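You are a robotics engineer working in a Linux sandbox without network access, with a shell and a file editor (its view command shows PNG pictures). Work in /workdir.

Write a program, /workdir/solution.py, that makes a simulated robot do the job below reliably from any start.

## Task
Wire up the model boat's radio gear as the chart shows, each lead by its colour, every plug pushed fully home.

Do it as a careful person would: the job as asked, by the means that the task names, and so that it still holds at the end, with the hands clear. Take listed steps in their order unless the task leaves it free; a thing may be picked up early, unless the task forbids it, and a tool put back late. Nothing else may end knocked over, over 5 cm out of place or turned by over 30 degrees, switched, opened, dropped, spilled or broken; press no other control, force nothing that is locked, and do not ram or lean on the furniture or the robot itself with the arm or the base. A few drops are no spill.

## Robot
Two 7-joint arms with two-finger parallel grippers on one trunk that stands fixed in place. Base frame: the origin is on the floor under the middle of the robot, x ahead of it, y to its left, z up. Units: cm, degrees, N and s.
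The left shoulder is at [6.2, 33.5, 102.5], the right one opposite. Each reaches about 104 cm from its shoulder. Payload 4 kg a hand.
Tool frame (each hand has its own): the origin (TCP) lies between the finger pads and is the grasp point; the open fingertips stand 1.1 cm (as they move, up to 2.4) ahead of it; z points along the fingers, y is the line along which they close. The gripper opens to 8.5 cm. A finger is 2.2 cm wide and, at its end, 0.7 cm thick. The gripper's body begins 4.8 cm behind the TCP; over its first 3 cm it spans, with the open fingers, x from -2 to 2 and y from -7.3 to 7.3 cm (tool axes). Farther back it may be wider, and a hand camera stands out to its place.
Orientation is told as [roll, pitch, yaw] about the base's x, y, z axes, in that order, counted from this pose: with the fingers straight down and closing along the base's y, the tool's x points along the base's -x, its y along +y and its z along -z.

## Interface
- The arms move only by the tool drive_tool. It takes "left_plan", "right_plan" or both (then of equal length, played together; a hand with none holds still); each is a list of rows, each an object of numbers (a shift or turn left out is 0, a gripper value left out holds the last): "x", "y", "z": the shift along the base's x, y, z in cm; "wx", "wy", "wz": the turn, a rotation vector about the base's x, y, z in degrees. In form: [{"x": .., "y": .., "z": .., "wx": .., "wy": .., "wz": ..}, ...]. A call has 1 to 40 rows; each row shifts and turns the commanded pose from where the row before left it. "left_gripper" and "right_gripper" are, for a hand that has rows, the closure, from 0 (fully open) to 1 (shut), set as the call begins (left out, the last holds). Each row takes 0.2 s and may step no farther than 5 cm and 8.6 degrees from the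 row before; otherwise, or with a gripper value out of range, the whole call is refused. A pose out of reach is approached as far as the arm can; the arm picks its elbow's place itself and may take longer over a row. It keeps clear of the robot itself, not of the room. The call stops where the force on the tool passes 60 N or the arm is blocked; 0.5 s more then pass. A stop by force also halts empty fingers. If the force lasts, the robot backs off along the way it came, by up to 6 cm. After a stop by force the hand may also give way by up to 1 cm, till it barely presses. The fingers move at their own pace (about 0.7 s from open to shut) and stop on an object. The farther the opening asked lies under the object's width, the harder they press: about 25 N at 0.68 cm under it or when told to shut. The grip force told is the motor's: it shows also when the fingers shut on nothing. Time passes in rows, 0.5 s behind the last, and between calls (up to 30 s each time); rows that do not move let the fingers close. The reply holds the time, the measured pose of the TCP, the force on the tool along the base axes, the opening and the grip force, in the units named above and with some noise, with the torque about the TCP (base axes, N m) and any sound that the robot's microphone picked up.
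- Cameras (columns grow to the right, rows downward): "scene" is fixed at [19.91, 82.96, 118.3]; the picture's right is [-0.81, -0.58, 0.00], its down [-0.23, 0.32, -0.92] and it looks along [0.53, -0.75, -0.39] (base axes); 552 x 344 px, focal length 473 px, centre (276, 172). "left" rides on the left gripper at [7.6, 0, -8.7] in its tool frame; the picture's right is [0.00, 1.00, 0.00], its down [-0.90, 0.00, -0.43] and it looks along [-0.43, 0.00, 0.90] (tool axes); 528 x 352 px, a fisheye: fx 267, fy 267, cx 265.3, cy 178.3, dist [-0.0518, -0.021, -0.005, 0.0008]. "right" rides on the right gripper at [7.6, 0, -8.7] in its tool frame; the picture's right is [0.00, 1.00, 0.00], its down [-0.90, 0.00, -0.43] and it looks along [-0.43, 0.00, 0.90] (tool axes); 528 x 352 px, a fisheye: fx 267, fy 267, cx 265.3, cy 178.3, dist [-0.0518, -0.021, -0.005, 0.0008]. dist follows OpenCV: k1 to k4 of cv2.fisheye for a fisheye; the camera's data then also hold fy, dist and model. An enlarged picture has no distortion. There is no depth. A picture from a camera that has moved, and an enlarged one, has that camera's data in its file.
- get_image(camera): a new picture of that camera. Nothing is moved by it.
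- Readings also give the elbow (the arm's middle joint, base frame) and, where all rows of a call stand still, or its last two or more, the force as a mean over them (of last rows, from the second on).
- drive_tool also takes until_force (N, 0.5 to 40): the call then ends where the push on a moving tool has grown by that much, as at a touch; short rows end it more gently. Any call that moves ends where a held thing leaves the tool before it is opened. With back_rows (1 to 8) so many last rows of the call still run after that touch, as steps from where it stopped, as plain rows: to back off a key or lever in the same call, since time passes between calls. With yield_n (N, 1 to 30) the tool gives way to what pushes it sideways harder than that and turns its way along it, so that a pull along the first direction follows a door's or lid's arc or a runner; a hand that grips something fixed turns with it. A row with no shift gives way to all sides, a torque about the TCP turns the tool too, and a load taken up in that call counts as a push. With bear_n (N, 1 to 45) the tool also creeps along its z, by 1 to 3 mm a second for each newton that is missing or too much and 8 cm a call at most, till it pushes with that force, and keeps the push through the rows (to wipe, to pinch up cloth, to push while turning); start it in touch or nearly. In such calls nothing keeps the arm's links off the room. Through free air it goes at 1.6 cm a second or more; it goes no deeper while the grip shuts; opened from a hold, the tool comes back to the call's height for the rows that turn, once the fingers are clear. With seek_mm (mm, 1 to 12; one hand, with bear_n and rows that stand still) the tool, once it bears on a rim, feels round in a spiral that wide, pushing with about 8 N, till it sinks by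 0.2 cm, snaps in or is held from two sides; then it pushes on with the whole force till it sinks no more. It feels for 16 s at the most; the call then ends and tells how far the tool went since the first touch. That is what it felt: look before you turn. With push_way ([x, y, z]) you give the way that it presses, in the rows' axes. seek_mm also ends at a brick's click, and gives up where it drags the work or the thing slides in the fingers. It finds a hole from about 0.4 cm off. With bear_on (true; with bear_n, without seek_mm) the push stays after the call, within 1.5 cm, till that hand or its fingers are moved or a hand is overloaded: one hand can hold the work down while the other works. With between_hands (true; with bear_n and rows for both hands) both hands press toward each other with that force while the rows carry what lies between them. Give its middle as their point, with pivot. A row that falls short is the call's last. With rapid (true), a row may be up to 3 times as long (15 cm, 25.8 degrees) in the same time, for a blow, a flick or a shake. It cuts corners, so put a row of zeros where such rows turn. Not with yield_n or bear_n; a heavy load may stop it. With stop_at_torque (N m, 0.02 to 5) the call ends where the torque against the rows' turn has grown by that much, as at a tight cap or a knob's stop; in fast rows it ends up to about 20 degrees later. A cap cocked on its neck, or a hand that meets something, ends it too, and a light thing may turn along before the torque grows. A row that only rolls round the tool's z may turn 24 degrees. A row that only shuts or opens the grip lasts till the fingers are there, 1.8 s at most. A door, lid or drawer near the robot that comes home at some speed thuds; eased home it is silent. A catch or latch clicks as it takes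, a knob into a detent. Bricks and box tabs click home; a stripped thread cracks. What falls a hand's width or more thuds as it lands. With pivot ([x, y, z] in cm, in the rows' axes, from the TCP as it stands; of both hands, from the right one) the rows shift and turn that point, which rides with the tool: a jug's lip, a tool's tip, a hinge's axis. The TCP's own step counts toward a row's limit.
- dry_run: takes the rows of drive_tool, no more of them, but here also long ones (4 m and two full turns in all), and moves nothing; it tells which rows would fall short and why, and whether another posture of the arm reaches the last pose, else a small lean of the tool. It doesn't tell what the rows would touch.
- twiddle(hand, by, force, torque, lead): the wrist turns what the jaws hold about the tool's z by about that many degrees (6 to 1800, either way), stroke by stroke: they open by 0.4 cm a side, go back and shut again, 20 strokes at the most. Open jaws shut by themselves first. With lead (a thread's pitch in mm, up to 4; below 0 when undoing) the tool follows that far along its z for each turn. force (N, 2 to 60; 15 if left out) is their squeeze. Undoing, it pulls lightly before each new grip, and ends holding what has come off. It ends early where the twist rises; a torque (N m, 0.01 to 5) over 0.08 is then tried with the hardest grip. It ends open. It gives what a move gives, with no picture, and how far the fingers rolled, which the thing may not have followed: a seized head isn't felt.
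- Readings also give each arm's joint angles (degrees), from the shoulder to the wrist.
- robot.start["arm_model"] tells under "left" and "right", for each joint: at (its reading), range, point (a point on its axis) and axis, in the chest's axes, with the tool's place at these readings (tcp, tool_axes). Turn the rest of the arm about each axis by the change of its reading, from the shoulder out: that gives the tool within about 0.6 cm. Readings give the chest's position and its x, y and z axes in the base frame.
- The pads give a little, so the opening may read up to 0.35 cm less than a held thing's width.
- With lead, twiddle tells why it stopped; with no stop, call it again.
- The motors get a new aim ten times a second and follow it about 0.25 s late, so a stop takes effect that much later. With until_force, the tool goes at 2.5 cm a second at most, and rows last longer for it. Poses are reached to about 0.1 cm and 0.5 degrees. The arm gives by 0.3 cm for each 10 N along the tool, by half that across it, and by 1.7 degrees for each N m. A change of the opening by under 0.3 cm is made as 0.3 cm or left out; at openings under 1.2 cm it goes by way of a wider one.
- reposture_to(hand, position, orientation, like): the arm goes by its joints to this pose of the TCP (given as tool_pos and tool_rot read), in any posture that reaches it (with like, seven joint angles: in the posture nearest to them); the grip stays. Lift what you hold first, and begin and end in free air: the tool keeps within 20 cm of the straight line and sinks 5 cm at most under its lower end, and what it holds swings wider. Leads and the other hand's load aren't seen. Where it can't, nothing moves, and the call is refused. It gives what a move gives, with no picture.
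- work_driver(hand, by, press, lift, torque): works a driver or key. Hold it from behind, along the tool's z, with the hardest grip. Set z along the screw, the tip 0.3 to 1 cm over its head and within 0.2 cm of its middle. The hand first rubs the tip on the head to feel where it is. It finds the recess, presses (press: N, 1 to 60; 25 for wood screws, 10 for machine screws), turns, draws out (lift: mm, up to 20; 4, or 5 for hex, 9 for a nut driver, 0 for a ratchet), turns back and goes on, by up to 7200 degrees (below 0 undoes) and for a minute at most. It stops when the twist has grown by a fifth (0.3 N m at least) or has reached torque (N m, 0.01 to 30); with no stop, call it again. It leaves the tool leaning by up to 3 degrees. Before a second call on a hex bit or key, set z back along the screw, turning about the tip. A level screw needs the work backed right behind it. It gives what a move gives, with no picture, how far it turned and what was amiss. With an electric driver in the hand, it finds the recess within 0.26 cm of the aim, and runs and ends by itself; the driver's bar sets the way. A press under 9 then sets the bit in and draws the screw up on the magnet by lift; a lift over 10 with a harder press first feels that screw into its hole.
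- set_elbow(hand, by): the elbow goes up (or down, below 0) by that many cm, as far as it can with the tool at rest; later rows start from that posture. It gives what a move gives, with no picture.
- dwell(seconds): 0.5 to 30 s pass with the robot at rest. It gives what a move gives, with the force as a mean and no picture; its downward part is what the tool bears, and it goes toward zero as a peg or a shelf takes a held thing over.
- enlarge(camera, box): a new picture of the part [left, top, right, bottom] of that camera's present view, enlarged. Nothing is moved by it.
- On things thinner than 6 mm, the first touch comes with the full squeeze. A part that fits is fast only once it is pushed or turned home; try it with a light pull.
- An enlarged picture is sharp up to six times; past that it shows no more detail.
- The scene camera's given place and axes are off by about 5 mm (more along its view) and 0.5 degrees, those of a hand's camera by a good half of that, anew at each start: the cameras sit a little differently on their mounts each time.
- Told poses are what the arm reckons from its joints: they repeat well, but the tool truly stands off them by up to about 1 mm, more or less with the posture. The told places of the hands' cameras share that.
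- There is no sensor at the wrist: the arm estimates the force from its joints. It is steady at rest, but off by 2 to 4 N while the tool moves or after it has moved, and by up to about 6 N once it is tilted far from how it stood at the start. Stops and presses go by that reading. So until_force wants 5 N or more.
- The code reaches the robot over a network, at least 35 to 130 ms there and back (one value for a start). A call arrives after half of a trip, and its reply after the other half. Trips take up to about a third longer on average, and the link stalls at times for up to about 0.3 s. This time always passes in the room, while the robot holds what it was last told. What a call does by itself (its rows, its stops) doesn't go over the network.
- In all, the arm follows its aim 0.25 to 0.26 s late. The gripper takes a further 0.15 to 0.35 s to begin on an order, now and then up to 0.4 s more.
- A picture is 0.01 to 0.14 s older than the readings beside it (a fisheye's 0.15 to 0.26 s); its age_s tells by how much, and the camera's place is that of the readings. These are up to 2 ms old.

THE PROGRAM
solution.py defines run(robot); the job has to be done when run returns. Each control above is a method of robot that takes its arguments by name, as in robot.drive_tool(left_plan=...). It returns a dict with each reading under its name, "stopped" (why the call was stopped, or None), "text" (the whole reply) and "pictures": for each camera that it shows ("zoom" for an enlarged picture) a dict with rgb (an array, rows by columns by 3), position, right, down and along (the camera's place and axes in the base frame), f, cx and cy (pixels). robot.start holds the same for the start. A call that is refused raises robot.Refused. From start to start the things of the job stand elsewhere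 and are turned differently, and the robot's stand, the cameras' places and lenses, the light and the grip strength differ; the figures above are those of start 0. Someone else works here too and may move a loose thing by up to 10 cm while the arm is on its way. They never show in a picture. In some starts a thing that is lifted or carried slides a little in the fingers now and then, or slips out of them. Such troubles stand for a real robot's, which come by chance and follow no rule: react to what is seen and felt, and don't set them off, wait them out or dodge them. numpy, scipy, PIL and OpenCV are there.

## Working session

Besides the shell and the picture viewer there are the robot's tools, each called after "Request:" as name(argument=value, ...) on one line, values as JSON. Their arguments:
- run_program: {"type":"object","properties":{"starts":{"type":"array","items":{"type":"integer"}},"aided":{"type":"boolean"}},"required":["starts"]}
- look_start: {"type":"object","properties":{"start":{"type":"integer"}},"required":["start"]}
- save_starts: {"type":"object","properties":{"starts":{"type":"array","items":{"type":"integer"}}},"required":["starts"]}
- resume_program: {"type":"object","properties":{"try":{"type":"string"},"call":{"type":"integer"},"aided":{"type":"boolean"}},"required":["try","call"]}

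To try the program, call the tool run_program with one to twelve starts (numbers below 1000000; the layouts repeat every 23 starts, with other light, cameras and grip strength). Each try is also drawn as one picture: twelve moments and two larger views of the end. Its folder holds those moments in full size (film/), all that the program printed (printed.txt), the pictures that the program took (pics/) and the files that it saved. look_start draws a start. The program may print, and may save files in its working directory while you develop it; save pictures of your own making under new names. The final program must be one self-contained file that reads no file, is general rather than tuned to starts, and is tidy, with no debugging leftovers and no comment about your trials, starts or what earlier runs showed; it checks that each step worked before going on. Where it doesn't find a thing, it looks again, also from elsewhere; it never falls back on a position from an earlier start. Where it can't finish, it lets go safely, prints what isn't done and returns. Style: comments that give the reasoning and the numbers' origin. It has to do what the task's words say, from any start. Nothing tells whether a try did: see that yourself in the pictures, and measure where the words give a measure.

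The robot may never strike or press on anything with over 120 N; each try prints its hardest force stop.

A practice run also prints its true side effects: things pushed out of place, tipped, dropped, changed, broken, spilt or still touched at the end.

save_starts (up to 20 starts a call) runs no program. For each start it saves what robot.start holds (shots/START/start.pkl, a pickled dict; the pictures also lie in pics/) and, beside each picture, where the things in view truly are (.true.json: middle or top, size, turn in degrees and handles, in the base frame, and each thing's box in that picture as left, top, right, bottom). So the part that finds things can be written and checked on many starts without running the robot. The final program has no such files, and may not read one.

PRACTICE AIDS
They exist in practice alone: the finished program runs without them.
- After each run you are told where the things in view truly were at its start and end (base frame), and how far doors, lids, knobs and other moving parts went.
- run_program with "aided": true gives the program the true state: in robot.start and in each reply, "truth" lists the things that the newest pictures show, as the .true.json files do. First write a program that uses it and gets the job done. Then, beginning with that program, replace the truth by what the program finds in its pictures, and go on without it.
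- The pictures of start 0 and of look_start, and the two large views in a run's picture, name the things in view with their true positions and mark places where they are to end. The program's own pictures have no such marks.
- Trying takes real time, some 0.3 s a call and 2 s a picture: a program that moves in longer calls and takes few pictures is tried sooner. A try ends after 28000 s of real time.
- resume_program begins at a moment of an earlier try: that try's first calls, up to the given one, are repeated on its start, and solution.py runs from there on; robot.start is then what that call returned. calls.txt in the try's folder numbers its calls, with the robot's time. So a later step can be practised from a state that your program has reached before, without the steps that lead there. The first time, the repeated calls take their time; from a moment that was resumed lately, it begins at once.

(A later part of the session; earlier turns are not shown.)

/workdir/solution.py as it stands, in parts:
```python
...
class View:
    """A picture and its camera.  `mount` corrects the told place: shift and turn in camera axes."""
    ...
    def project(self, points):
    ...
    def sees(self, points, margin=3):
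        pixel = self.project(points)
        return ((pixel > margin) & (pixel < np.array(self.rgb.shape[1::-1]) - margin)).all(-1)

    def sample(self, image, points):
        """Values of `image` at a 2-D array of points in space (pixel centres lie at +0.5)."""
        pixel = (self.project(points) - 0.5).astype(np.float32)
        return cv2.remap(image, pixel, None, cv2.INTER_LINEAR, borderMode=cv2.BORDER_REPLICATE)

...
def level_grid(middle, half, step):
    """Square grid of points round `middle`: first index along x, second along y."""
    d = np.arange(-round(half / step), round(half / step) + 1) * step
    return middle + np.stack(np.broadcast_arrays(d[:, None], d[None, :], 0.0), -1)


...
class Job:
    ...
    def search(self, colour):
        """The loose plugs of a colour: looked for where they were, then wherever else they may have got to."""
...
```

View /workdir/v/a.png

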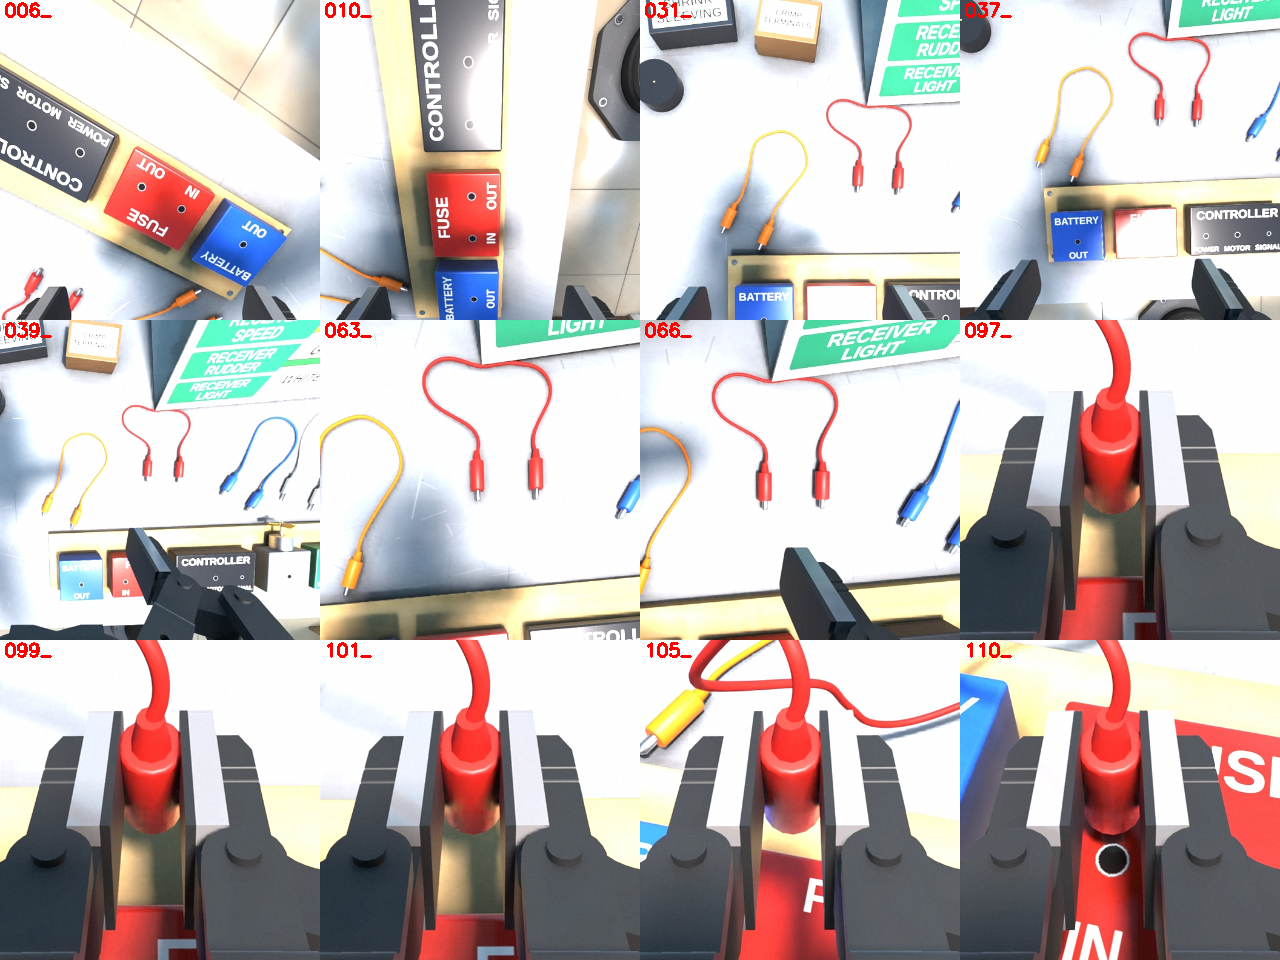

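```bash
cd /workdir && cat > v/expo2.py <<'E'
import cv2,glob,numpy as np,re
seen={}
for d in sorted(glob.glob('runs/0*_start*'))+sorted(glob.glob('shots/*')):
    st=int(re.search(r'(\d+)$',d).group(1))
    r=[]
    for h in ('left','right'):
        im=cv2.imread(f'{d}/pics/000_{h}.png')
        if im is None: break
        p=im[20:230,110:420].reshape(-1,3)
        r+=[np.median(p.mean(1)),(p.min(1)>250).mean()]
    if len(r)==4: seen[st]=r
rows=sorted(seen.items(),key=lambda kv:-max(kv[1][0],kv[1][2]))
print(len(rows))
np.set_printoptions(suppress=True)
for st,r in rows[:12]: print(st,st%23,np.round(r,2))
a=np.array([r for _,r in rows]); print(np.percentile(a[:,[0,2]],[1,5,25,50,75,95,99]))
print(np.percentile(a[:,0]/a[:,2],[1,5,25,50,75,95,99]))
E
python3 v/expo2.py
cat > v/px.py <<'E'
import sys,cv2,glob,numpy as np,json
sys.path.insert(0,'.')
import solution as S
def load(f):
    j=json.load(open(f[:-4]+'.json')); j['rgb']=cv2.imread(f)[...,::-1].copy(); return S.View(j)
d='runs/034_start104/pics/'
fs=sorted(glob.glob(d+'*zoom.png'),key=lambda f:int(f.split('/')[-1].split('_')[0]))
pts={'orange':[[73.8,40.5,74.6],[71.5,35.4,74.6]]}
n=0
for f in fs:
    v=load(f)
    if v.at[2]<100: continue
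    for c,ps in pts.items():
        for p in ps:
            p=np.array(p)
            if not v.sees(p,15): continue
            px=v.project(p); r=int(v.focal[0]*1.3/np.linalg.norm(p-v.at))
            x,y=px.astype(int)
            pat=v.rgb[max(0,y-r):y+r,max(0,x-r):x+r].reshape(-1,3).astype(float)
            s=(pat.max(1)-pat.min(1))/pat.max(1)
            q=pat[s>0.45]
            if len(q)<10: print(f[-14:],'none'); continue
            hs=cv2.cvtColor(q[None].astype(np.float32),cv2.COLOR_RGB2HSV)[0]
            print(f[-14:],v.at.round(0),np.median(q,0),'hue',np.percentile(hs[:,0],[10,50,90]).round(0),'sat',np.median(hs[:,1]).round(2))
            n+=1
    if n>34: break
E
python3 v/px.py
```

```text
123
104 12 [254.     0.67 149.     0.  ]
1015 3 [173.33   0.02 236.     0.27]
105 13 [224.     0.24 212.     0.03]
1006 17 [198.33   0.03 223.     0.22]
1016 4 [173.     0.   220.33   0.14]
83 14 [192.67   0.03 206.     0.14]
38 15 [205.     0.07 189.67   0.  ]
57 11 [169.67   0.04 202.83   0.03]
26 3 [198.33   0.09 199.33   0.04]
74 5 [179.67   0.   198.67   0.04]
93 1 [168.     0.   197.33   0.01]
29 6 [195.33   0.07 174.     0.  ]
[113.78333333 129.41666667 147.33333333 157.16666667 171.41666667
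 198.08333333 223.55      ]
[0.66828647 0.78023857 0.87902439 0.96330275 1.05279685 1.18575579
 1.35307884]
s/006_zoom.png [ 56.  22. 102.] [220. 117.  53.] hue [21. 23. 24.] sat 0.75
s/010_zoom.png [ 60.  17. 102.] [163.  90.  42.] hue [22. 24. 25.] sat 0.73
s/031_zoom.png [ 69.  31. 109.] [253. 145.  64.] hue [22. 27. 31.] sat 0.74
s/031_zoom.png [ 69.  31. 109.] [252. 144.  62.] hue [23. 26. 31.] sat 0.75
s/037_zoom.png [ 66.  29. 109.] [253. 197.  74.] hue [29. 42. 53.] sat 0.7
s/037_zoom.png [ 66.  29. 109.] [252. 139.  62.] hue [22. 26. 28.] sat 0.75
s/039_zoom.png [ 78.  38. 109.] [254. 238.  96.] hue [34. 56. 60.] sat 0.61
s/039_zoom.png [ 78.  38. 109.] [254. 235.  92.] hue [30. 54. 60.] sat 0.62
s/041_zoom.png [ 78.  20. 109.] [255. 249.  89.] hue [37. 58. 60.] sat 0.64
s/041_zoom.png [ 78.  20. 109.] [254. 213.  82.] hue [32. 46. 60.] sat 0.67
s/048_zoom.png [ 76.  -6. 109.] [255.  245.5  89. ] hue [44. 58. 60.] sat 0.65
s/048_zoom.png [ 76.  -6. 109.] [255.  238.5  85. ] hue [37. 55. 60.] sat 0.66
s/063_zoom.png [ 69.  24. 106.] [254. 190.  64.] hue [27. 40. 49.] sat 0.74
s/068_zoom.png [ 81.  14. 106.] [255. 217.  65.] hue [28. 48. 60.] sat 0.74
s/068_zoom.png [ 81.  14. 106.] [254. 214.  66.] hue [27. 48. 60.] sat 0.74
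s/128_zoom.png [ 77.   8. 106.] [255. 227.  67.] hue [27. 51. 60.] sat 0.73
s/531_zoom.png [ 65.  21. 109.] [255. 235.  82.] hue [30. 54. 60.] sat 0.67
s/531_zoom.png [ 65.  21. 109.] [255. 223.  80.] hue [32. 50. 60.] sat 0.68
s/533_zoom.png [ 78.  29. 108.] [252. 180.  74.] hue [26. 37. 47.] sat 0.7
s/535_zoom.png [ 76.  11. 109.] [255.  238.   84.5] hue [35. 55. 60.] sat 0.66
s/535_zoom.png [ 76.  11. 109.] [255.  226.5  83. ] hue [29. 52. 60.] sat 0.66
s/537_zoom.png [ 64.  40. 109.] [255. 234.  87.] hue [38. 53. 60.] sat 0.65
s/537_zoom.png [ 64.  40. 109.] [255. 226.  86.] hue [31. 51. 60.] sat 0.65
s/539_zoom.png [ 75.  49. 109.] [252. 211.  86.] hue [25. 45. 58.] sat 0.64
s/539_zoom.png [ 75.  49. 109.] [251. 199.  75.] hue [24. 43. 56.] sat 0.67
s/541_zoom.png [ 76.  31. 109.] [216. 118.  55.] hue [22. 24. 26.] sat 0.74
s/541_zoom.png [ 76.  31. 109.] [251. 162.  68.] hue [24. 31. 39.] sat 0.71
s/547_zoom.png [ 73.  -9. 109.] [255. 234.  80.] hue [35. 53. 60.] sat 0.68
s/565_zoom.png [ 51.  22. 109.] [254. 220.  74.] hue [28. 49. 59.] sat 0.69
s/567_zoom.png [ 64.  29. 108.] [252.  141.5  63. ] hue [21. 25. 32.] sat 0.74
s/569_zoom.png [ 61.  11. 109.] [255. 247.  85.] hue [38. 58. 60.] sat 0.66
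s/569_zoom.png [ 61.  11. 109.] [254. 235.  84.] hue [27. 55. 60.] sat 0.65
s/571_zoom.png [ 51.  43. 109.] [254. 215.  76.] hue [35. 47. 55.] sat 0.7
s/571_zoom.png [ 51.  43. 109.] [255.  216.5  77. ] hue [33. 48. 56.] sat 0.69
s/573_zoom.png [ 62.  54. 109.] [254. 246.  90.] hue [30. 57. 60.] sat 0.62
s/573_zoom.png [ 62.  54. 109.] [254. 238.  92.] hue [28. 54. 60.] sat 0.63[ WARN:0@0.131] global loadsave.cpp:275 findDecoder imread_('runs/006_start0/pics/000_left.png'): can't open/read file: check file path/integrity
[ WARN:0@0.131] global loadsave.cpp:275 findDecoder imread_('runs/007_start0/pics/000_left.png'): can't open/read file: check file path/integrity
[ WARN:0@0.511] global loadsave.cpp:275 findDecoder imread_('runs/009_start0/pics/000_left.png'): can't open/read file: check file path/integrity
[ WARN:0@1.603] global loadsave.cpp:275 findDecoder imread_('runs/017_start7/pics/000_left.png'): can't open/read file: check file path/integrity
[ WARN:0@1.604] global loadsave.cpp:275 findDecoder imread_('runs/018_start7/pics/000_left.png'): can't open/read file: check file path/integrity
[ WARN:0@1.604] global loadsave.cpp:275 findDecoder imread_('runs/019_start7/pics/000_left.png'): can't open/read file: check file path/integrity
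[ WARN:0@1.604] global loadsave.cpp:275 findDecoder imread_('runs/020_start7/pics/000_left.png'): can't open/read file: check file path/integrity
[ WARN:0@2.238] global loadsave.cpp:275 findDecoder imread_('runs/023_start38/pics/000_left.png'): can't open/read file: check file path/integrity
[ WARN:0@2.238] global loadsave.cpp:275 findDecoder imread_('runs/024_start38/pics/000_left.png'): can't open/read file: check file path/integrity
[ WARN:0@2.238] global loadsave.cpp:275 findDecoder imread_('runs/025_start38/pics/000_left.png'): can't open/read file: check file path/integrity
[ WARN:0@2.866] global loadsave.cpp:275 findDecoder imread_('runs/029_start47/pics/000_left.png'): can't open/read file: check file path/integrity
```

```bash
cd /workdir && sed -n 1330,1700p solution.py
```

```text
        """Move this plug back, so that it stays off the board when its mate goes into that socket; False if that is not easy."""
        holds = {h: self.planner.best_hold(h, plug, {-15: 0, -12: 1, -20: 2}) for h in HANDS}
        hand = min(HANDS, key=lambda h: holds[h][0] + 3 * (h != hand) + 0.2 * abs(plug.at[1] - self.arms.shoulder[h][1]))
        hold = holds[hand][1]
        if hold is None or self.crossed(plug) > CROSSED:
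            return False
        try:  # a longer move would drag the whole lead
            laid = self.free_place(plug, lambda place: np.linalg.norm(place.at - plug.at) < 10
                                   and self.planner.stays_clear(place, socket, 1.8) and self.can_lay(hand, plug, hold, place))
        except Setback:
            return False
        self.tried.update({(plug.colour, "make way"): 1, (plug.colour, "take"): -1})
        self.shift(hand, plug, hold, laid)
        return True

    def deliver(self, colour, hold, socket, upright=False):
        """Bring the held plug upright, unless it is already, and plug it in."""
        planner, board, hand = self.planner, self.board, self.hand
        start, turning = self.arms.pose(hand), board.to_base([9.0, self.turning_place(socket), CARRY_HEIGHT])
        self.carry(colour, raised(start, 2.0), (np.r_[(0.8 * start[0] + 0.2 * turning)[:2], turning[2]], *start[1:]))
        # A cord that lies across the socket stays behind if the plug passes high over it and comes down to one side.
        # Another lead's loop mostly leans back, so under one the plug comes from the front, unless that would drag its loose mate.
        from_front = planner.under_loop(SOCKETS[socket][0]) and self.anchor(colour) is not None
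        sides = [-2.5, 0.0, -3.5, 3.0] if from_front else [0.0, -2.5, 3.0, -3.5]
        tries = 0
        for _ in range(8):
            if tries == len(sides) or not hold.is_firm() or not LEAST_TILT - 8 < hold.tilt < MOST_TILT:
                break
            if hold.tilt < GOOD_TILT:
                wall = self.wall(hand, socket, hold)
                if wall is None:
                    raise Setback(f"there is no room to turn the {colour} plug in the fingers")
                tip, yaw, lean = wall
                high = hold.on_tip(colour, np.r_[(tip + 1.2 * heading(yaw))[:2], board.table + CARRY_HEIGHT - 2.5], yaw, lean)
                self.swing(hold, turning, high, upright)
                hold = self.swivel(colour, hold, tip, yaw, lean)
                self.carry(colour, high)
            else:
                yaw, side = planner.socket_yaw(hand, socket, hold), sides[self.missed[socket] % len(sides)]
                over = board.to_base([max(side, 2.0), SOCKETS[socket][0], CARRY_HEIGHT + 1.5 * abs(side)])
                self.swing(hold, turning, hold.pose(over, yaw, UPRIGHT), upright)
                hold = self.check_hold(colour, hold)
                if hold.is_firm() and GOOD_TILT <= hold.tilt < MOST_TILT:
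                    tries += 1
                    hold, hole = self.feel_module(colour, hold, socket, yaw, side)
                    if hole is None and tries > 2:  # it does not show from any side: go by the board's measures
                        hole = board.socket(socket)
                    if hole is not None and self.plug_in(colour, hold, hole, yaw):
                        self.filled.add(socket)
                        self.let_go()
                        return self.rise()
                    self.missed[socket] += 1
                    self.carry(colour, raised(self.arms.pose(hand), 3.0))
            upright = True
        raise Setback(f"the {colour} plug does not go into {socket}")

    def holding(self):
        return abs(self.arms.gap(self.hand) - 2 * BARREL_RADIUS) < 0.2

    def carry(self, colour, *poses, step=2.0, **options):
        self.arms.go(self.hand, *poses, step=step, **options)
        if not self.holding():
            raise Setback(f"the {colour} plug slipped out")

    def lower(self, pose, beyond, start=0.4):
        """Go straight down to `pose` or a little beyond, till something is touched; returns how far above it that was."""
        arms, hand = self.arms, self.hand
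        path = [raised(pose, min(start, arms.tcp(hand)[2] - pose[0][2])), raised(pose, -beyond)]
        if arms.move({hand: path}, step=0.25, until_force=TOUCH):
            arms.step(hand, [0.05 * UP])
        return arms.tcp(hand)[2] - pose[0][2]

    def hover(self, pose, **options):
        """Come down to just short of a grasp.  Where a loop may hang over it, come in low from behind, which pushes that aside."""
        arms, behind = self.arms, self.planner.past_loops(pose)
        short = raised(pose, 1.8) if behind else drawn_back(pose, 3.5)
        entry = short[0] + behind * self.board.axes[:, 0], *short[1:]
        high = max(2.0, self.board.table + CARRY_HEIGHT + 4 - entry[0][2])
        arms.go(self.hand, raised(entry, high + 3), raised(entry, high - 5 * (high > 7)), **options)
        arms.go(self.hand, entry, short, step=0.5, until_force=BUMP)

    def pick_up(self, plug, hold):
        """Grasp a plug that lies about and lift it; returns how it lies in the fingers."""
        arms, planner, hand = self.arms, self.planner, self.hand
        beside = Hold(hold.at * [1, 0, 1] + [0, np.clip(hold.at[1], -0.45, 0.45), 0], hold.tilt)
        self.hover(planner.grasp(hand, plug, beside), gap=APPROACH_GAP)
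        # One view does not tell the height, so that is kept.
        seen = fit_plug(plug, [arms.picture(hand, CLOSE_BOX)], [0.4, 0.4, 0.0, 6.0, 0.0])
        if seen.score < PLUG_SEEN:
            raise Setback(f"the {plug.colour} plug is not where it was")
        pose = planner.grasp(hand, seen, beside)
        arms.go(hand, drawn_back(pose, 1.8), step=0.5, until_force=BUMP)
        beyond = 0.3 * (hold.pivot[2] > FINGERTIP - DEEPEST + 0.01)  # feel for the table, if it is that near
        above = self.lower(pose, beyond)
        if abs(hold.at[1]) > 0.5 and above < 1.5:
            pose = planner.grasp(hand, seen, hold)
            arms.move({hand: [raised(pose, max(above, 0.0) + 0.05)]}, step=0.25, until_force=BUMP)
            above = self.lower(pose, beyond)
        if above > 0.4:
            raise Setback("something is in the fingers' way")
        arms.grip(hand, 0.0)
        if not self.holding():
            raise Setback("the fingers did not close on the barrel")
        # Up to 1 mm is the error of the table's height; more is something under a fingertip.
        hold = Hold.of(Plug(plug.colour, seen.pose + [0, 0, np.clip(above, -0.1, 0.1), 0, 0]), arms.pose(hand))
        planner.loose = [p for p in planner.loose if np.linalg.norm(p.at - plug.at) > 1.0]
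        pose = arms.pose(hand)
        self.carry(plug.colour, raised(pose, 3.0), step=0.5, until_force=BUMP)
        if self.tried[plug.colour, "caught"] < 2 and overlaid(plug.colour, hold, arms.pose(hand), arms.picture(hand, HAND_BOX)):
            self.tried[plug.colour, "caught"] += 1
            self.lower(pose, 0.2)
            arms.grip(hand, APPROACH_GAP)
            raise Setback(f"another cord is caught with the {plug.colour} plug")
        return self.check_hold(plug.colour, hold)

    def check_hold(self, colour, hold):
        """See how the plug lies in the fingers; returns `hold` itself if that does not show."""
        arms, hand, shots = self.arms, self.hand, []
        while True:
            if not self.holding():
                raise Setback(f"the {colour} plug slipped out")
            shots.append((arms.pose(hand), arms.picture(hand, HAND_BOX)))
            seen, score = find_hold(colour, hold, shots, 30)
            if len(shots) == 3 or (score > HOLD_SEEN and abs(seen.tilt - hold.tilt) < 8 and abs(seen.ahead - hold.ahead) < 0.35):
                return seen if score > HOLD_SEEN else hold
            # An edge behind the plug, such as the aerial's, can mislead.  It shifts when the hand does.
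            sideways = 0.8 * arms.axes(hand)[:, 1] * (arms.tcp(hand)[2] > self.board.table + 10)
            arms.step(hand, [(sideways + UP) / 2] * 2 + [()] * 2)

    def swing(self, hold, turning, pose, leaning):
        """Swing the hand forward at `turning`, unless it is already leaning, and go on to `pose`.

        The wrist goes through its stretched position on the way.  It does so without flipping
        if the hand swings in the arm's own plane, with the elbow up.
        """
        arms, hand = self.arms, self.hand
        outward = arms.outward(hand, turning)
        for _ in range(3):
            if not leaning:
                arms.go(hand, hold.pose(turning, outward, 8 + hold.tilt), step=2.0)
                arms.settle_posture(hand)
                arms.call("set_elbow", hand=hand, by=30)
            if arms.pose(hand)[2] < 55:
                arms.move({hand: [hold.pose(turning - 2 * heading(outward), outward, 60 + hold.tilt)]}, step=2.0)
            arms.move({hand: [pose]}, step=2.0)
            if arms.is_at(hand, pose) and abs(arms.pose(hand)[2] - pose[2]) < 3 and abs(arms.joints(hand)[4]) < 145:
                return
            leaning = False
        raise Setback(f"the {hand} wrist does not come round")

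    def swivel(self, colour, hold, tip, yaw, lean):
        """Set the pin against a module's back and push on till the plug has turned in the pads to a good tilt."""
        arms, hand, board, ahead = self.arms, self.hand, self.board, heading(yaw)
        self.carry(colour, *[hold.on_tip(colour, tip + off * ahead, yaw, lean) for off in (1.2, 0.5)], step=0.5, until_force=BUMP)
        # Turned far, the barrel works toward the pads' end, where it gives all at once; more so with a long pin.
        tilt = min(BEST_TILT - 3 * (colour not in POWER_LEADS) - 2 * (hold.tilt < -6), hold.tilt + 22)
        aim, rest = hold.swivelled(tilt), arms.force(hand)

        def still_to_go():
            return board.to_board(aim.tip(colour, arms.pose(hand)))[0] - MODULE_X[1] - 0.12  # less the tip's own radius

        # It takes about 15 N, under which the hand rises by itself as much as the plug stands up.
        pushed = 0.0
        while still_to_go() > 0.06 and pushed < 5 and np.linalg.norm(arms.force(hand) - rest) < 34 and self.holding():
            push = np.clip(0.7 * still_to_go() + 0.06, 0.12, 0.7 if pushed < 1 else 0.35)
            arms.step(hand, [-push / 3 * ahead] * 3)
            pushed += push
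        arms.step(hand, [0.6 * ahead + 0.15 * UP] * 4 + [()])
        return self.check_hold(colour, aim)

    def feel_module(self, colour, hold, socket, yaw, side):
        """Set the pin down just behind the socket.  Returns the true hold, and the hole (None if it is covered).

        The touch tells how far along the camera's line of sight the pin is.  Pin and hole
        are then measured in one picture and on one level, so the camera's own errors drop out.
        """
        arms, hand, lean, ahead = self.arms, self.hand, UPRIGHT - hold.tilt, heading(yaw)
        top = self.board.socket(socket)
        spot = top + 0.85 * ahead - RING_HEIGHT * UP
        self.carry(colour, hold.on_tip(colour, spot + side * ahead + 4.5 * UP, yaw, lean))
        self.carry(colour, *[hold.on_tip(colour, spot + off * ahead + 0.8 * UP, yaw, lean) for off in (side, 0.0)],
                   step=0.5, until_force=BUMP)
        self.lower(hold.on_tip(colour, spot, yaw, lean), 0.8, start=0.8)
        view = arms.picture(hand, HAND_BOX)
        seen, score = find_hold(colour, hold, [(arms.pose(hand), view)], 9)
        hold, hole = seen if score > HOLD_CLEAR else hold, find_hole(view, top, HOLE_RADIUS[socket], 0.45)
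        low = hold.tip(colour, arms.pose(hand))[2] - spot[2]
        hold = hold.lowered(np.clip(low, -0.6, 0.6), arms.pose(hand))
        arms.step(hand, [0.25 * UP] * 2)
        return hold, hole

    def plug_in(self, colour, hold, hole, yaw):
        """Put the pin into the hole and push till it snaps and is in full length.  If it is not, take it out again."""
        arms, hand, power = self.arms, self.hand, colour in POWER_LEADS

        def depth():
            return hole[2] - hold.tip(colour, arms.pose(hand))[2]

        aim = hold.on_tip(colour, hole, yaw, UPRIGHT - hold.tilt)
        self.carry(colour, raised(aim, 0.45), step=0.5)
        arms.heard.discard("snap")
        rest = arms.force(hand)
        self.lower(aim, PIN_LENGTH[power], start=0.25)
        if depth() < ON_RIM:
            arms.step(hand, [()] * 3, bear_n=9, seek_mm=3, push_way=[0, 0, -1])
        if depth() < ON_RIM:
            self.pull_out()
            return False
        self.push(colour, hold, UPRIGHT)
        # A plug that is pushed sideways or stands 3 degrees askew jams 4 mm short: give way, and lean it to either side.
        # One that stops 1 to 2 mm short stands on a cord, and must not be forced.
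        for pitch in (UPRIGHT + 3, UPRIGHT - 2):
            if "snap" not in arms.heard and depth() < HOME_DEPTH[power] - 0.27:
                self.push(colour, hold, pitch, 0.025 * (arms.force(hand) - rest) * [1, 1, 0])
        home = "snap" in arms.heard and depth() > HOME_DEPTH[power] - 0.07
        self.ease_off(rest)
        if not home:
            self.pull_out()
        return home

    def push(self, colour, hold, pitch, aside=np.zeros(3)):
        """Bear down on the held plug in its socket, while leaning it to this pitch about its tip."""
        arms, hand = self.arms, self.hand
        pose = arms.pose(hand)
        turn = np.clip(pitch - hold.tilt - pose[2], -6, 6) * arms.axes(hand)[:, 1]
        arms.step(hand, [np.r_[aside, turn] / 3] * 3 + [()] * 3, bear_n=PUSH, push_way=list(unit(straight_push(pose))),
                  pivot=list(hold.tip(colour, pose) - pose[0]))

    def ease_off(self, rest):
        """Take the push off, so that the hand does not spring forward when the fingers open."""
        arms, hand = self.arms, self.hand
        back = -GIVE * max(0.0, arms.force(hand)[2] - rest[2] - 3) * straight_push(arms.pose(hand))
        arms.step(hand, [back / 2] * 2)

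    def pull_out(self):
        """Draw the held plug out of its socket.  The pop that this makes is no news."""
        heard = set(self.arms.heard)
        self.arms.step(self.hand, [0.4 * UP] * 9)
        self.arms.heard = heard

    def let_go(self):
        """Open the fingers round an upright plug and draw them away from it."""
        arms, hand = self.arms, self.hand
        arms.grip(hand, APPROACH_GAP)
        arms.step(hand, [0.15 * UP - 0.6 * heading(arms.pose(hand)[1])] * 6)

    # ------------------------------------------------------------ plugs that have come loose

    def open_holes(self, sockets):
        """Those of these sockets whose hole shows from two sides.  (From one, a plug's tail can look like a hole.)"""
        left, found = sorted(sockets, key=lambda s: -SIDE[self.hand] * SOCKETS[s][0]), set()
        while left:
            group = [s for s in left if abs(SOCKETS[s][0] - SOCKETS[left[0]][0]) < 17]
            left, shown = left[len(group):], Counter()
            middle = self.board.to_base([0.0, (SOCKETS[group[0]][0] + SOCKETS[group[-1]][0]) / 2, 4.0])
            for views_left, offset in ((2, (2, 0)), (1, (-6, 7)), (0, (-6, -7))):
                view = self.picture_from(middle, 11.0, offset, 26.0)
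                shown.update(s for s in group if find_hole(view, self.board.socket(s), HOLE_RADIUS[s], 0.2) is not None)
                if all(shown[s] >= 2 or shown[s] + views_left < 2 for s in group):
                    break
            found |= {s for s in group if shown[s] >= 2}
        return found

    def seats(self):
        """For each filled socket, how far its plug stands proud; None if the plug does not show.

        The views are low ones from the robot's side.  Looking between the fingers, the hand can stay almost upright.
        """
        arms, board, lifts = self.arms, self.board, {}
        for hand in sorted(HANDS, key=lambda h: h != self.hand):
            row, seen = [s for s in SOCKETS if s in self.filled and (board.socket(s)[1] > 0) == (hand == "left")], {}
            for socket in row[::SIDE[hand]]:
                top, looks = board.socket(socket), []
                for turn, lean in ((155, -25), (130, -25), (160, -12)):  # a cord may hang in the way of the first
                    pose = looking_at(top + UP, 27.0, arms.outward(hand, top) - turn * SIDE[hand], lean, BETWEEN_FINGERS)
                    if not seen and not looks:
                        self.bring_out(hand)
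                        arms.go(hand, raised(pose, 12.0), gap=8.5)
                    arms.go(hand, pose)
                    looks.append(find_seat(LEAD_OF[socket], arms.picture_of(hand, top + UP, 3.5), top))
                    if looks[-1][1] > SEAT_CLEAR:
                        break
                seen[socket] = max(looks, key=lambda look: look[1])
            if seen:
                arms.go(hand, raised(arms.pose(hand), 12.0))
                # What all of them have in common is the arm's own error.
                usual = np.median([0.0] + [lift for lift, score in seen.values() if score > SEAT_SEEN])
                lifts.update({s: lift - usual if score > SEAT_SEEN else None for s, (lift, score) in seen.items()})
        return lifts

    def inspect(self):
        """Are all plugs that were put in still home?  A cord that catches in another's loop can draw its plugs up.

        One that does not look it is pressed in; if that has been done, it is taken out and put in afresh.
        """
        if "pop" in self.arms.heard:
            self.arms.heard.discard("pop")
            self.redone.clear()
        lifts = self.seats()
        hidden = {s for s, lift in lifts.items() if lift is None}
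        proud = {s for s in set(lifts) - hidden if lifts[s] > PROUD * (1 + (self.redone[s] > 2))}
        empty = self.open_holes(hidden | proud)
        self.filled -= empty
        doubtful = sorted((proud | {s for s in hidden if not self.redone[s]}) - empty)
        for socket in doubtful:
            self.redone[socket] += 1
            (self.press if self.redone[socket] == 1 else self.replug)(socket)
        return not empty and not doubtful and "pop" not in self.arms.heard

    def mend(self, colour):
        """A plug was heard to unlatch during work on this lead: find out which."""
        if self.inspect():  # it does not show, so try the likeliest
            middle = np.mean([SOCKETS[s][0] for s in CHART[colour]])
            for socket in sorted(self.filled, key=lambda s: (LEAD_OF[s] != colour, abs(SOCKETS[s][0] - middle)))[:4]:
                if self.press(socket):
                    break

    def take_standing(self, socket):
        """Grasp the plug that stands in this socket; returns its hold."""
        arms, board, top = self.arms, self.board, self.board.socket(socket)
        self.bring_out("left" if top[1] > 0 else "right")
        hand, hold = self.hand, self.planner.hold(self.behind(socket), BEST_TILT)
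        pose = hold.pose(top + (BARREL_HALF + 0.25) * UP, self.planner.socket_yaw(hand, socket, hold), 90.0)
        self.swing(hold, board.to_base([6.0, SOCKETS[socket][0], CARRY_HEIGHT + 8]), raised(drawn_back(pose, 3.0), 9.0), False)
        arms.go(hand, drawn_back(pose, 3.0), pose, gap=APPROACH_GAP, step=0.5, until_force=BUMP)
        arms.grip(hand, 0.0)
        if not self.holding():
            self.filled.discard(socket)
            self.let_go()
            raise Setback(f"the fingers did not close on a plug in {socket}")
        return hold

    def press(self, socket):
        """Push the plug that stands in this socket home; returns whether it had been unlatched."""
        hold = self.take_standing(socket)
        self.arms.heard.discard("snap")
        rest = self.arms.force(self.hand)
        self.push(LEAD_OF[socket], hold, UPRIGHT)
        self.ease_off(rest)
        self.let_go()
        self.rise()
        return "snap" in self.arms.heard

    def unplug(self, socket):
        """Take out the plug that stands in this socket; returns its hold."""
        hold = self.take_standing(socket)
        self.filled.discard(socket)
        self.pull_out()
        return hold

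    def behind(self, socket):
        """A plug for this socket, lying on the table behind it."""
        return Plug(LEAD_OF[socket], [*self.board.to_base([CLEAR_BEHIND, SOCKETS[socket][0], BARREL_RADIUS]), 0.0, 0.0])

    def replug(self, socket):
        """Take the plug that stands in this socket out and put it in afresh."""
        hold = self.unplug(socket)
        self.missed[socket] += 1
        with self.putting_back(self.behind(socket), Hold(hold.at, 0.0)):
            self.deliver(LEAD_OF[socket], hold, socket, upright=True)

    # ------------------------------------------------------------ plugs that lie badly

    def lay_out(self, socket, loose):
        """Get a lead's loose end into the open, wherever it is, by the end that is in this socket.

        That is taken out and lifted over the loose plug till it hangs clear of the other leads.  The hand
        then comes down and away along the board, which lays it flat, and plugs its own end in again.
        """
        arms, board, colour, y = self.arms, self.board, LEAD_OF[socket], SOCKETS[socket][0]
        laid = self.free_place(self.behind(socket), lambda place: abs(board.to_board(place.at)[1] - y) > 10)
```

```bash
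cd /workdir && cat > v/m4.py <<'E'
import sys,cv2,glob,numpy as np,json
sys.path.insert(0,'.')
import solution as S
def load(f):
    j=json.load(open(f[:-4]+'.json')); j['rgb']=cv2.imread(f)[...,::-1].copy(); return S.View(j)
d='runs/034_start104/pics/'
rows=[]
for n,ps in (('048',[[76.8,-12.5,74.6],[74,-3,74.6],[72.5,38,74.6]]),('044',[[76.8,-12.5,74.6],[74,-3,74.6],[72.5,38,74.6]]),('046',[[76.8,-12.5,74.6],[74,-3,74.6],[72.5,38,74.6]]),('039',[[76.8,-12.5,74.6],[74,-3,74.6],[72.5,38,74.6]])):
    f=glob.glob(d+n+'_zoom.png')
    if not f: print('no',n); continue
    v=load(f[0]); print(n,v.rgb.shape,v.focal,v.at)
    row=[]
    for p in ps:
        g=S.level_grid(np.array(p),6,0.04)[::-1,::-1]
        row.append(v.sample(v.rgb,g)[...,::-1])
    rows.append(np.hstack(row))
cv2.imwrite('v/a.png',np.vstack(rows))
E
python3 v/m4.py; sed -n 1700,1864p solution.py | head -170; cat src/dbg.py
```

```text
048 (528, 528, 3) [319.3 319.3] [ 75.65  -6.29 108.56]
044 (528, 528, 3) [367.1 367.1] [ 66.08   5.53 108.52]
046 (528, 528, 3) [316.9 316.9] [ 79.99  11.21 108.51]
039 (528, 528, 3) [321.3 321.3] [ 78.1   37.98 108.59]
        laid = self.free_place(self.behind(socket), lambda place: abs(board.to_board(place.at)[1] - y) > 10)
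        beside = board.to_board(laid.at)[1]
        end = board.to_base([10.0, beside - 24 * np.sign(beside - y), CARRY_HEIGHT])
        way = unit((laid.at - end) * [1, 1, 0])
        under = np.r_[loose[0].at[:2], board.table] if loose else board.to_base([BOARD_BACK, y, 0.0])
        hold = self.unplug(socket)
        self.last_seen[colour] = laid.at
        with self.putting_back(self.behind(socket), Hold(hold.at, 0.0)):
            self.carry(colour, raised(arms.pose(self.hand), 3.0))
            self.rise()
            hang = HANG_HEIGHT * UP - HANG_OUT * way
            for at in (under + hang - 4 * UP, under + hang + LOOP_HEIGHT * UP, laid.at + hang + 9 * UP, laid.at + hang,
                       laid.at + hang - 2 * way - 9 * UP, end):
                self.carry(colour, hold.pose(at, bearing(way), 15 + hold.tilt), step=0.5, until_force=BUMP)
            self.deliver(colour, self.check_hold(colour, hold), socket)

    def lay_down(self, laid, hold):
        """Carry the held plug to where it is to lie, lower it till it or a fingertip touches, and let go."""
        arms, pose = self.arms, self.planner.grasp(self.hand, laid, hold)
        at = arms.tcp(self.hand)
        if np.linalg.norm(at - pose[0]) < 12 and self.board.to_board(at)[0] > BOARD_BACK + 1:
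            arms.go(self.hand, raised(pose, 3.0), step=0.5, until_force=BUMP)  # low, so that its mate stays where it is
        else:
            self.hover(pose)
        self.lower(pose, 0.5, start=1.5)
        arms.grip(self.hand, APPROACH_GAP)
        self.last_seen[laid.colour] = np.mean([laid.at] + [p.at for p in self.planner.loose if p.colour == laid.colour][:1], axis=0)
        self.rise()

    def free_place(self, plug, fits, look=True):
        """Choose a place for this plug on the table behind the board, from a new look or the latest."""
        board, anchor = self.board, self.anchor(plug.colour)
        middle = board.to_base([15.0, board.to_board(plug.at if anchor is None else (plug.at + anchor) / 2)[1], 0.0])
        if look:
            self.look(middle, 19.0)
        cords = self.cords(middle, 19.0, board.table + np.arange(0.2, 4.0, 0.6), plug.colour)
        return self.planner.open_place(plug, anchor, cords, fits)

    def can_lay(self, hand, plug, hold, laid):
        pose = self.planner.grasp(hand, laid, hold)
        return self.planner.reaches(hand, pose) and self.planner.room(pose, plug) > 0.4

    @contextmanager
    def putting_back(self, plug, hold):
        """After a setback, lay down the plug if it is still held: in the open if there is a place, else as `plug`."""
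        try:
            yield
        except Setback:
            if self.holding():
                self.rise()
                laid = plug
                with suppress(Setback):
                    laid = self.free_place(plug, lambda place: self.can_lay(self.hand, plug, hold, place), look=False)
                self.lay_down(laid, hold)
            raise

    def shift(self, hand, plug, hold, laid):
        """Take a plug as best it can be taken, and lay it down in a better place."""
        self.bring_out(hand)
        with self.putting_back(plug, hold):
            self.lay_down(laid, self.pick_up(plug, hold))

    def best_pinch(self, plug):
        """Where to take this plug's cord: the hand, that piece of cord, the hold, and its turn from the plug's own bearing.

        Held much more than 5 cm behind it, a plug whose mate is in does not follow, but rolls back.
        """
        arms, board = self.arms, self.board
        path = trace_cord(plug, self.views, board, 12.0 if self.anchor(plug.colour) is None else 5.5)
        options = []
        for k in range(2, len(path) - 1):
            if abs(path[k + 1, 2] - path[k - 1, 2]) > 1.5 * TRACE_STEP:  # too steep to be taken from above
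                continue
            at = np.r_[path[k, :2], max(path[k, 2], board.floor(path[k] + 0.3 * UP) + 0.15)]
            others = self.cords(at, 3.0, at[2] + np.arange(-1.0, 3.0, 0.5), plug.colour)
            for hand, turn in product(HANDS, (0, 180)):
                piece = Plug(plug.colour, [*at, bearing(path[k + 1] - path[k - 1]) + turn, 0.0])
                cost, hold = self.planner.best_hold(hand, piece, {0: 0, -10: 1, 10: 1, -20: 3, 20: 3}, (0.0, -0.7, 0.7), 1.6)
                if hold is not None and hold.at[2] < FINGERTIP - 0.08:
                    cost += 0.6 * k + 40 * clutter(piece, others, True) + 5 * max(hold.at[2], 2.0)
                    cost += 0.1 * abs(at[1] - arms.shoulder[hand][1]) + 0.03 * abs(wrap(piece.yaw - arms.outward(hand, at)))
                    options.append((cost + 3 * self.chance.random(), hand, piece, hold, turn))
        if not options:
            raise Setback(f"the {plug.colour} plug cannot be reached")
        return min(options, key=lambda option: option[0])[1:]

    def fetch(self, plug):
        """Bring a plug that the fingers cannot get at into the open by its cord."""
        arms, planner, board = self.arms, self.planner, self.board
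        hand, piece, hold, turn = self.best_pinch(plug)
        span, start = np.linalg.norm(plug.at - piece.at), planner.grasp(hand, piece, hold)

        def end_for(laid):
            yaw = start[1] + wrap(laid.yaw + turn - start[1])
            return Hold(hold.at, 0.0).pose(laid.at - span * laid.pin + (0.5 + 0.2 * span) * UP, yaw, 0.0)

        def fits(laid):
            end = end_for(laid)
            return (abs(end[1] - arms.outward(hand, end[0])) < YAW_RANGE and arms.stretch(hand, end) < ARM_LENGTH + 3
                    and planner.room(end, plug) > 0.5)

        laid = self.free_place(plug, fits)
        self.bring_out(hand)
        self.hover(start, gap=APPROACH_GAP)
        self.lower(start, 0.2)
        arms.grip(hand, 0.0)
        if not 0.1 < arms.gap(hand) < 0.7:
            raise Setback("the fingers did not close on the cord")
        # A plug that is on or before the board has to be lifted over the modules.
        behind = board.to_board(plug.at)[0] > BOARD_BACK
        end, height = end_for(laid), max(start[0][2] + 2, board.table + (5.0 + 0.4 * span if behind else 11.0 + 0.6 * span))
        self.last_seen[plug.colour] = laid.at
        arms.go(hand, raised(start, height - start[0][2]), raised(end, height - end[0][2]), end, step=0.5, until_force=BUMP)
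        arms.grip(hand, APPROACH_GAP)
        self.rise()

    def rise(self):
        """From anywhere low, up into free air with the fingers down."""
        arms, hand = self.arms, self.hand
        at, yaw, lean = arms.pose(hand)
        high = np.r_[at[:2], max(at[2], self.board.table + 22)]
        outward = arms.outward(hand, at)
        if lean < 56:
            arms.move({hand: [drawn_back((at, yaw, lean), 3.0), (high, yaw, lean), (high, yaw, min(lean, 12.0))]})
        else:
            arms.move({hand: [(at + 3 * UP - heading(yaw), yaw, lean - 10), (at + 8 * UP + heading(outward), outward, 55.0),
                              (high + 4 * heading(outward), outward, 12.0)]}, step=2.0)
        if arms.tcp(hand)[2] > self.board.table + 18 and arms.pose(hand)[2] < 30:
            arms.settle_posture(hand)

    def recover(self):
        """After a setback: let go, and get clear."""
        if self.hand is not None and self.arms.tcp(self.hand)[2] < self.board.table + 21:
            self.arms.grip(self.hand, APPROACH_GAP)
            self.rise()


def straight_push(pose):
    """The way to drive an upright plug so that it is pushed straight down.

    Under the load the hand swings up about the wrist and the arm, which carries the fingers forward.
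    """
    return -UP - 0.7 * np.tan(np.radians(90 - pose[2])) * heading(pose[1])


def settle(plug, board, error):
    """A plug seen too high by `error`.  If it then seems to lie on what is under it, it does so exactly."""
    height = plug.at[2] - error
    tilt = np.radians(abs(plug.pitch) if abs(plug.pitch) > 5 else 0.0)
    length = BARREL_HALF + PIN_LENGTH[plug.colour in POWER_LEADS]
    rest = board.floor(plug.at + 0.5 * UP) + max(BARREL_RADIUS * np.cos(tilt) + BARREL_HALF * np.sin(tilt), length * np.sin(tilt))
    pose = [*plug.at[:2], rest if height < rest + 0.25 else height, plug.yaw, plug.pitch if tilt else 0.0]
    return Plug(plug.colour, pose, plug.score)


def run(robot):
    job = Job(robot)
    job.attempt(job.wire)
    if job.planner is not None:
        job.attempt(job.park, HANDS)
    for colour in CHART:
        for socket in job.missing(colour):
            print(f"not done: the {colour} lead is not plugged into {socket}")
    if len(job.filled) == len(SOCKETS) and not job.checked:
        print("not done: not every plug could be seen to be fully home")

# ======================================================================= development only
import pickle as _pickle, time as _time
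_LOG = open("log.txt", "w")
_N = [0]
_T0 = _time.time()
np.set_printoptions(precision=2, suppress=True, linewidth=220)
def note(*a):
    print(f"[{_N[0]}]", *a, file=_LOG, flush=True)
def keep(name, obj):
    _pickle.dump(obj, open(f"k{_N[0]:03d}_{name}.pkl", "wb"))
def trace(control, arguments, reply):
    _N[0] += 1
    if reply.get("truth") is not None: _TRUTH[0] = reply["truth"]
    if control in ("get_image", "enlarge"):
        return
    if control == "dwell": print(f"  <{_N[0]}> dwell", file=_LOG)
    for h in HANDS:
        if h + "_plan" in arguments or arguments.get("hand") == h:
            extra = [l for l in reply["text"].splitlines() if l.startswith(("heard", "the "))]
            print(f"  <{_N[0]}> {reply['clock']} {control[:5]} {h[0]} n={len(arguments.get(h + '_plan', []))}", reply[h + "_tool_pos"], reply[h + "_tool_rot"], "F", reply[h + "_force"], "g", reply[h + "_finger_gap"], reply[h + "_finger_force"],
                  "J", [int(j) for j in reply[h + "_joint angles"]], "el", int(reply[h + "_elbow"][2]), (reply["stopped"] or "")[:90], extra or "", file=_LOG, flush=True)
_TRUTH = [[]]
def truth_of(colour):
    t = _TRUTH[0]
    t = t.get("things", t) if isinstance(t, dict) else t
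    return [(x["centre"], x.get("yaw"), x.get("tilt")) for x in t if x["name"] == colour + " plug"]
def truth_hold(colour, pose):
    axes = tool_axes(*pose[1:]); out = ""
    for c, yaw, tilt in truth_of(colour):
        if np.linalg.norm(c - pose[0]) < 4 and tilt is not None:
            t = 90 - tilt; pitch = min((t, -t, 180 - t), key=lambda p: abs(p - pose[2] - 3))
            h = Hold((np.array(c) - pose[0]) @ axes, pitch - pose[2])
            out += f"TRUE {h.at + (0.1 if colour not in POWER_LEADS else 0) * 0 * h.pin} {h.tilt:.1f}"
    return out
```

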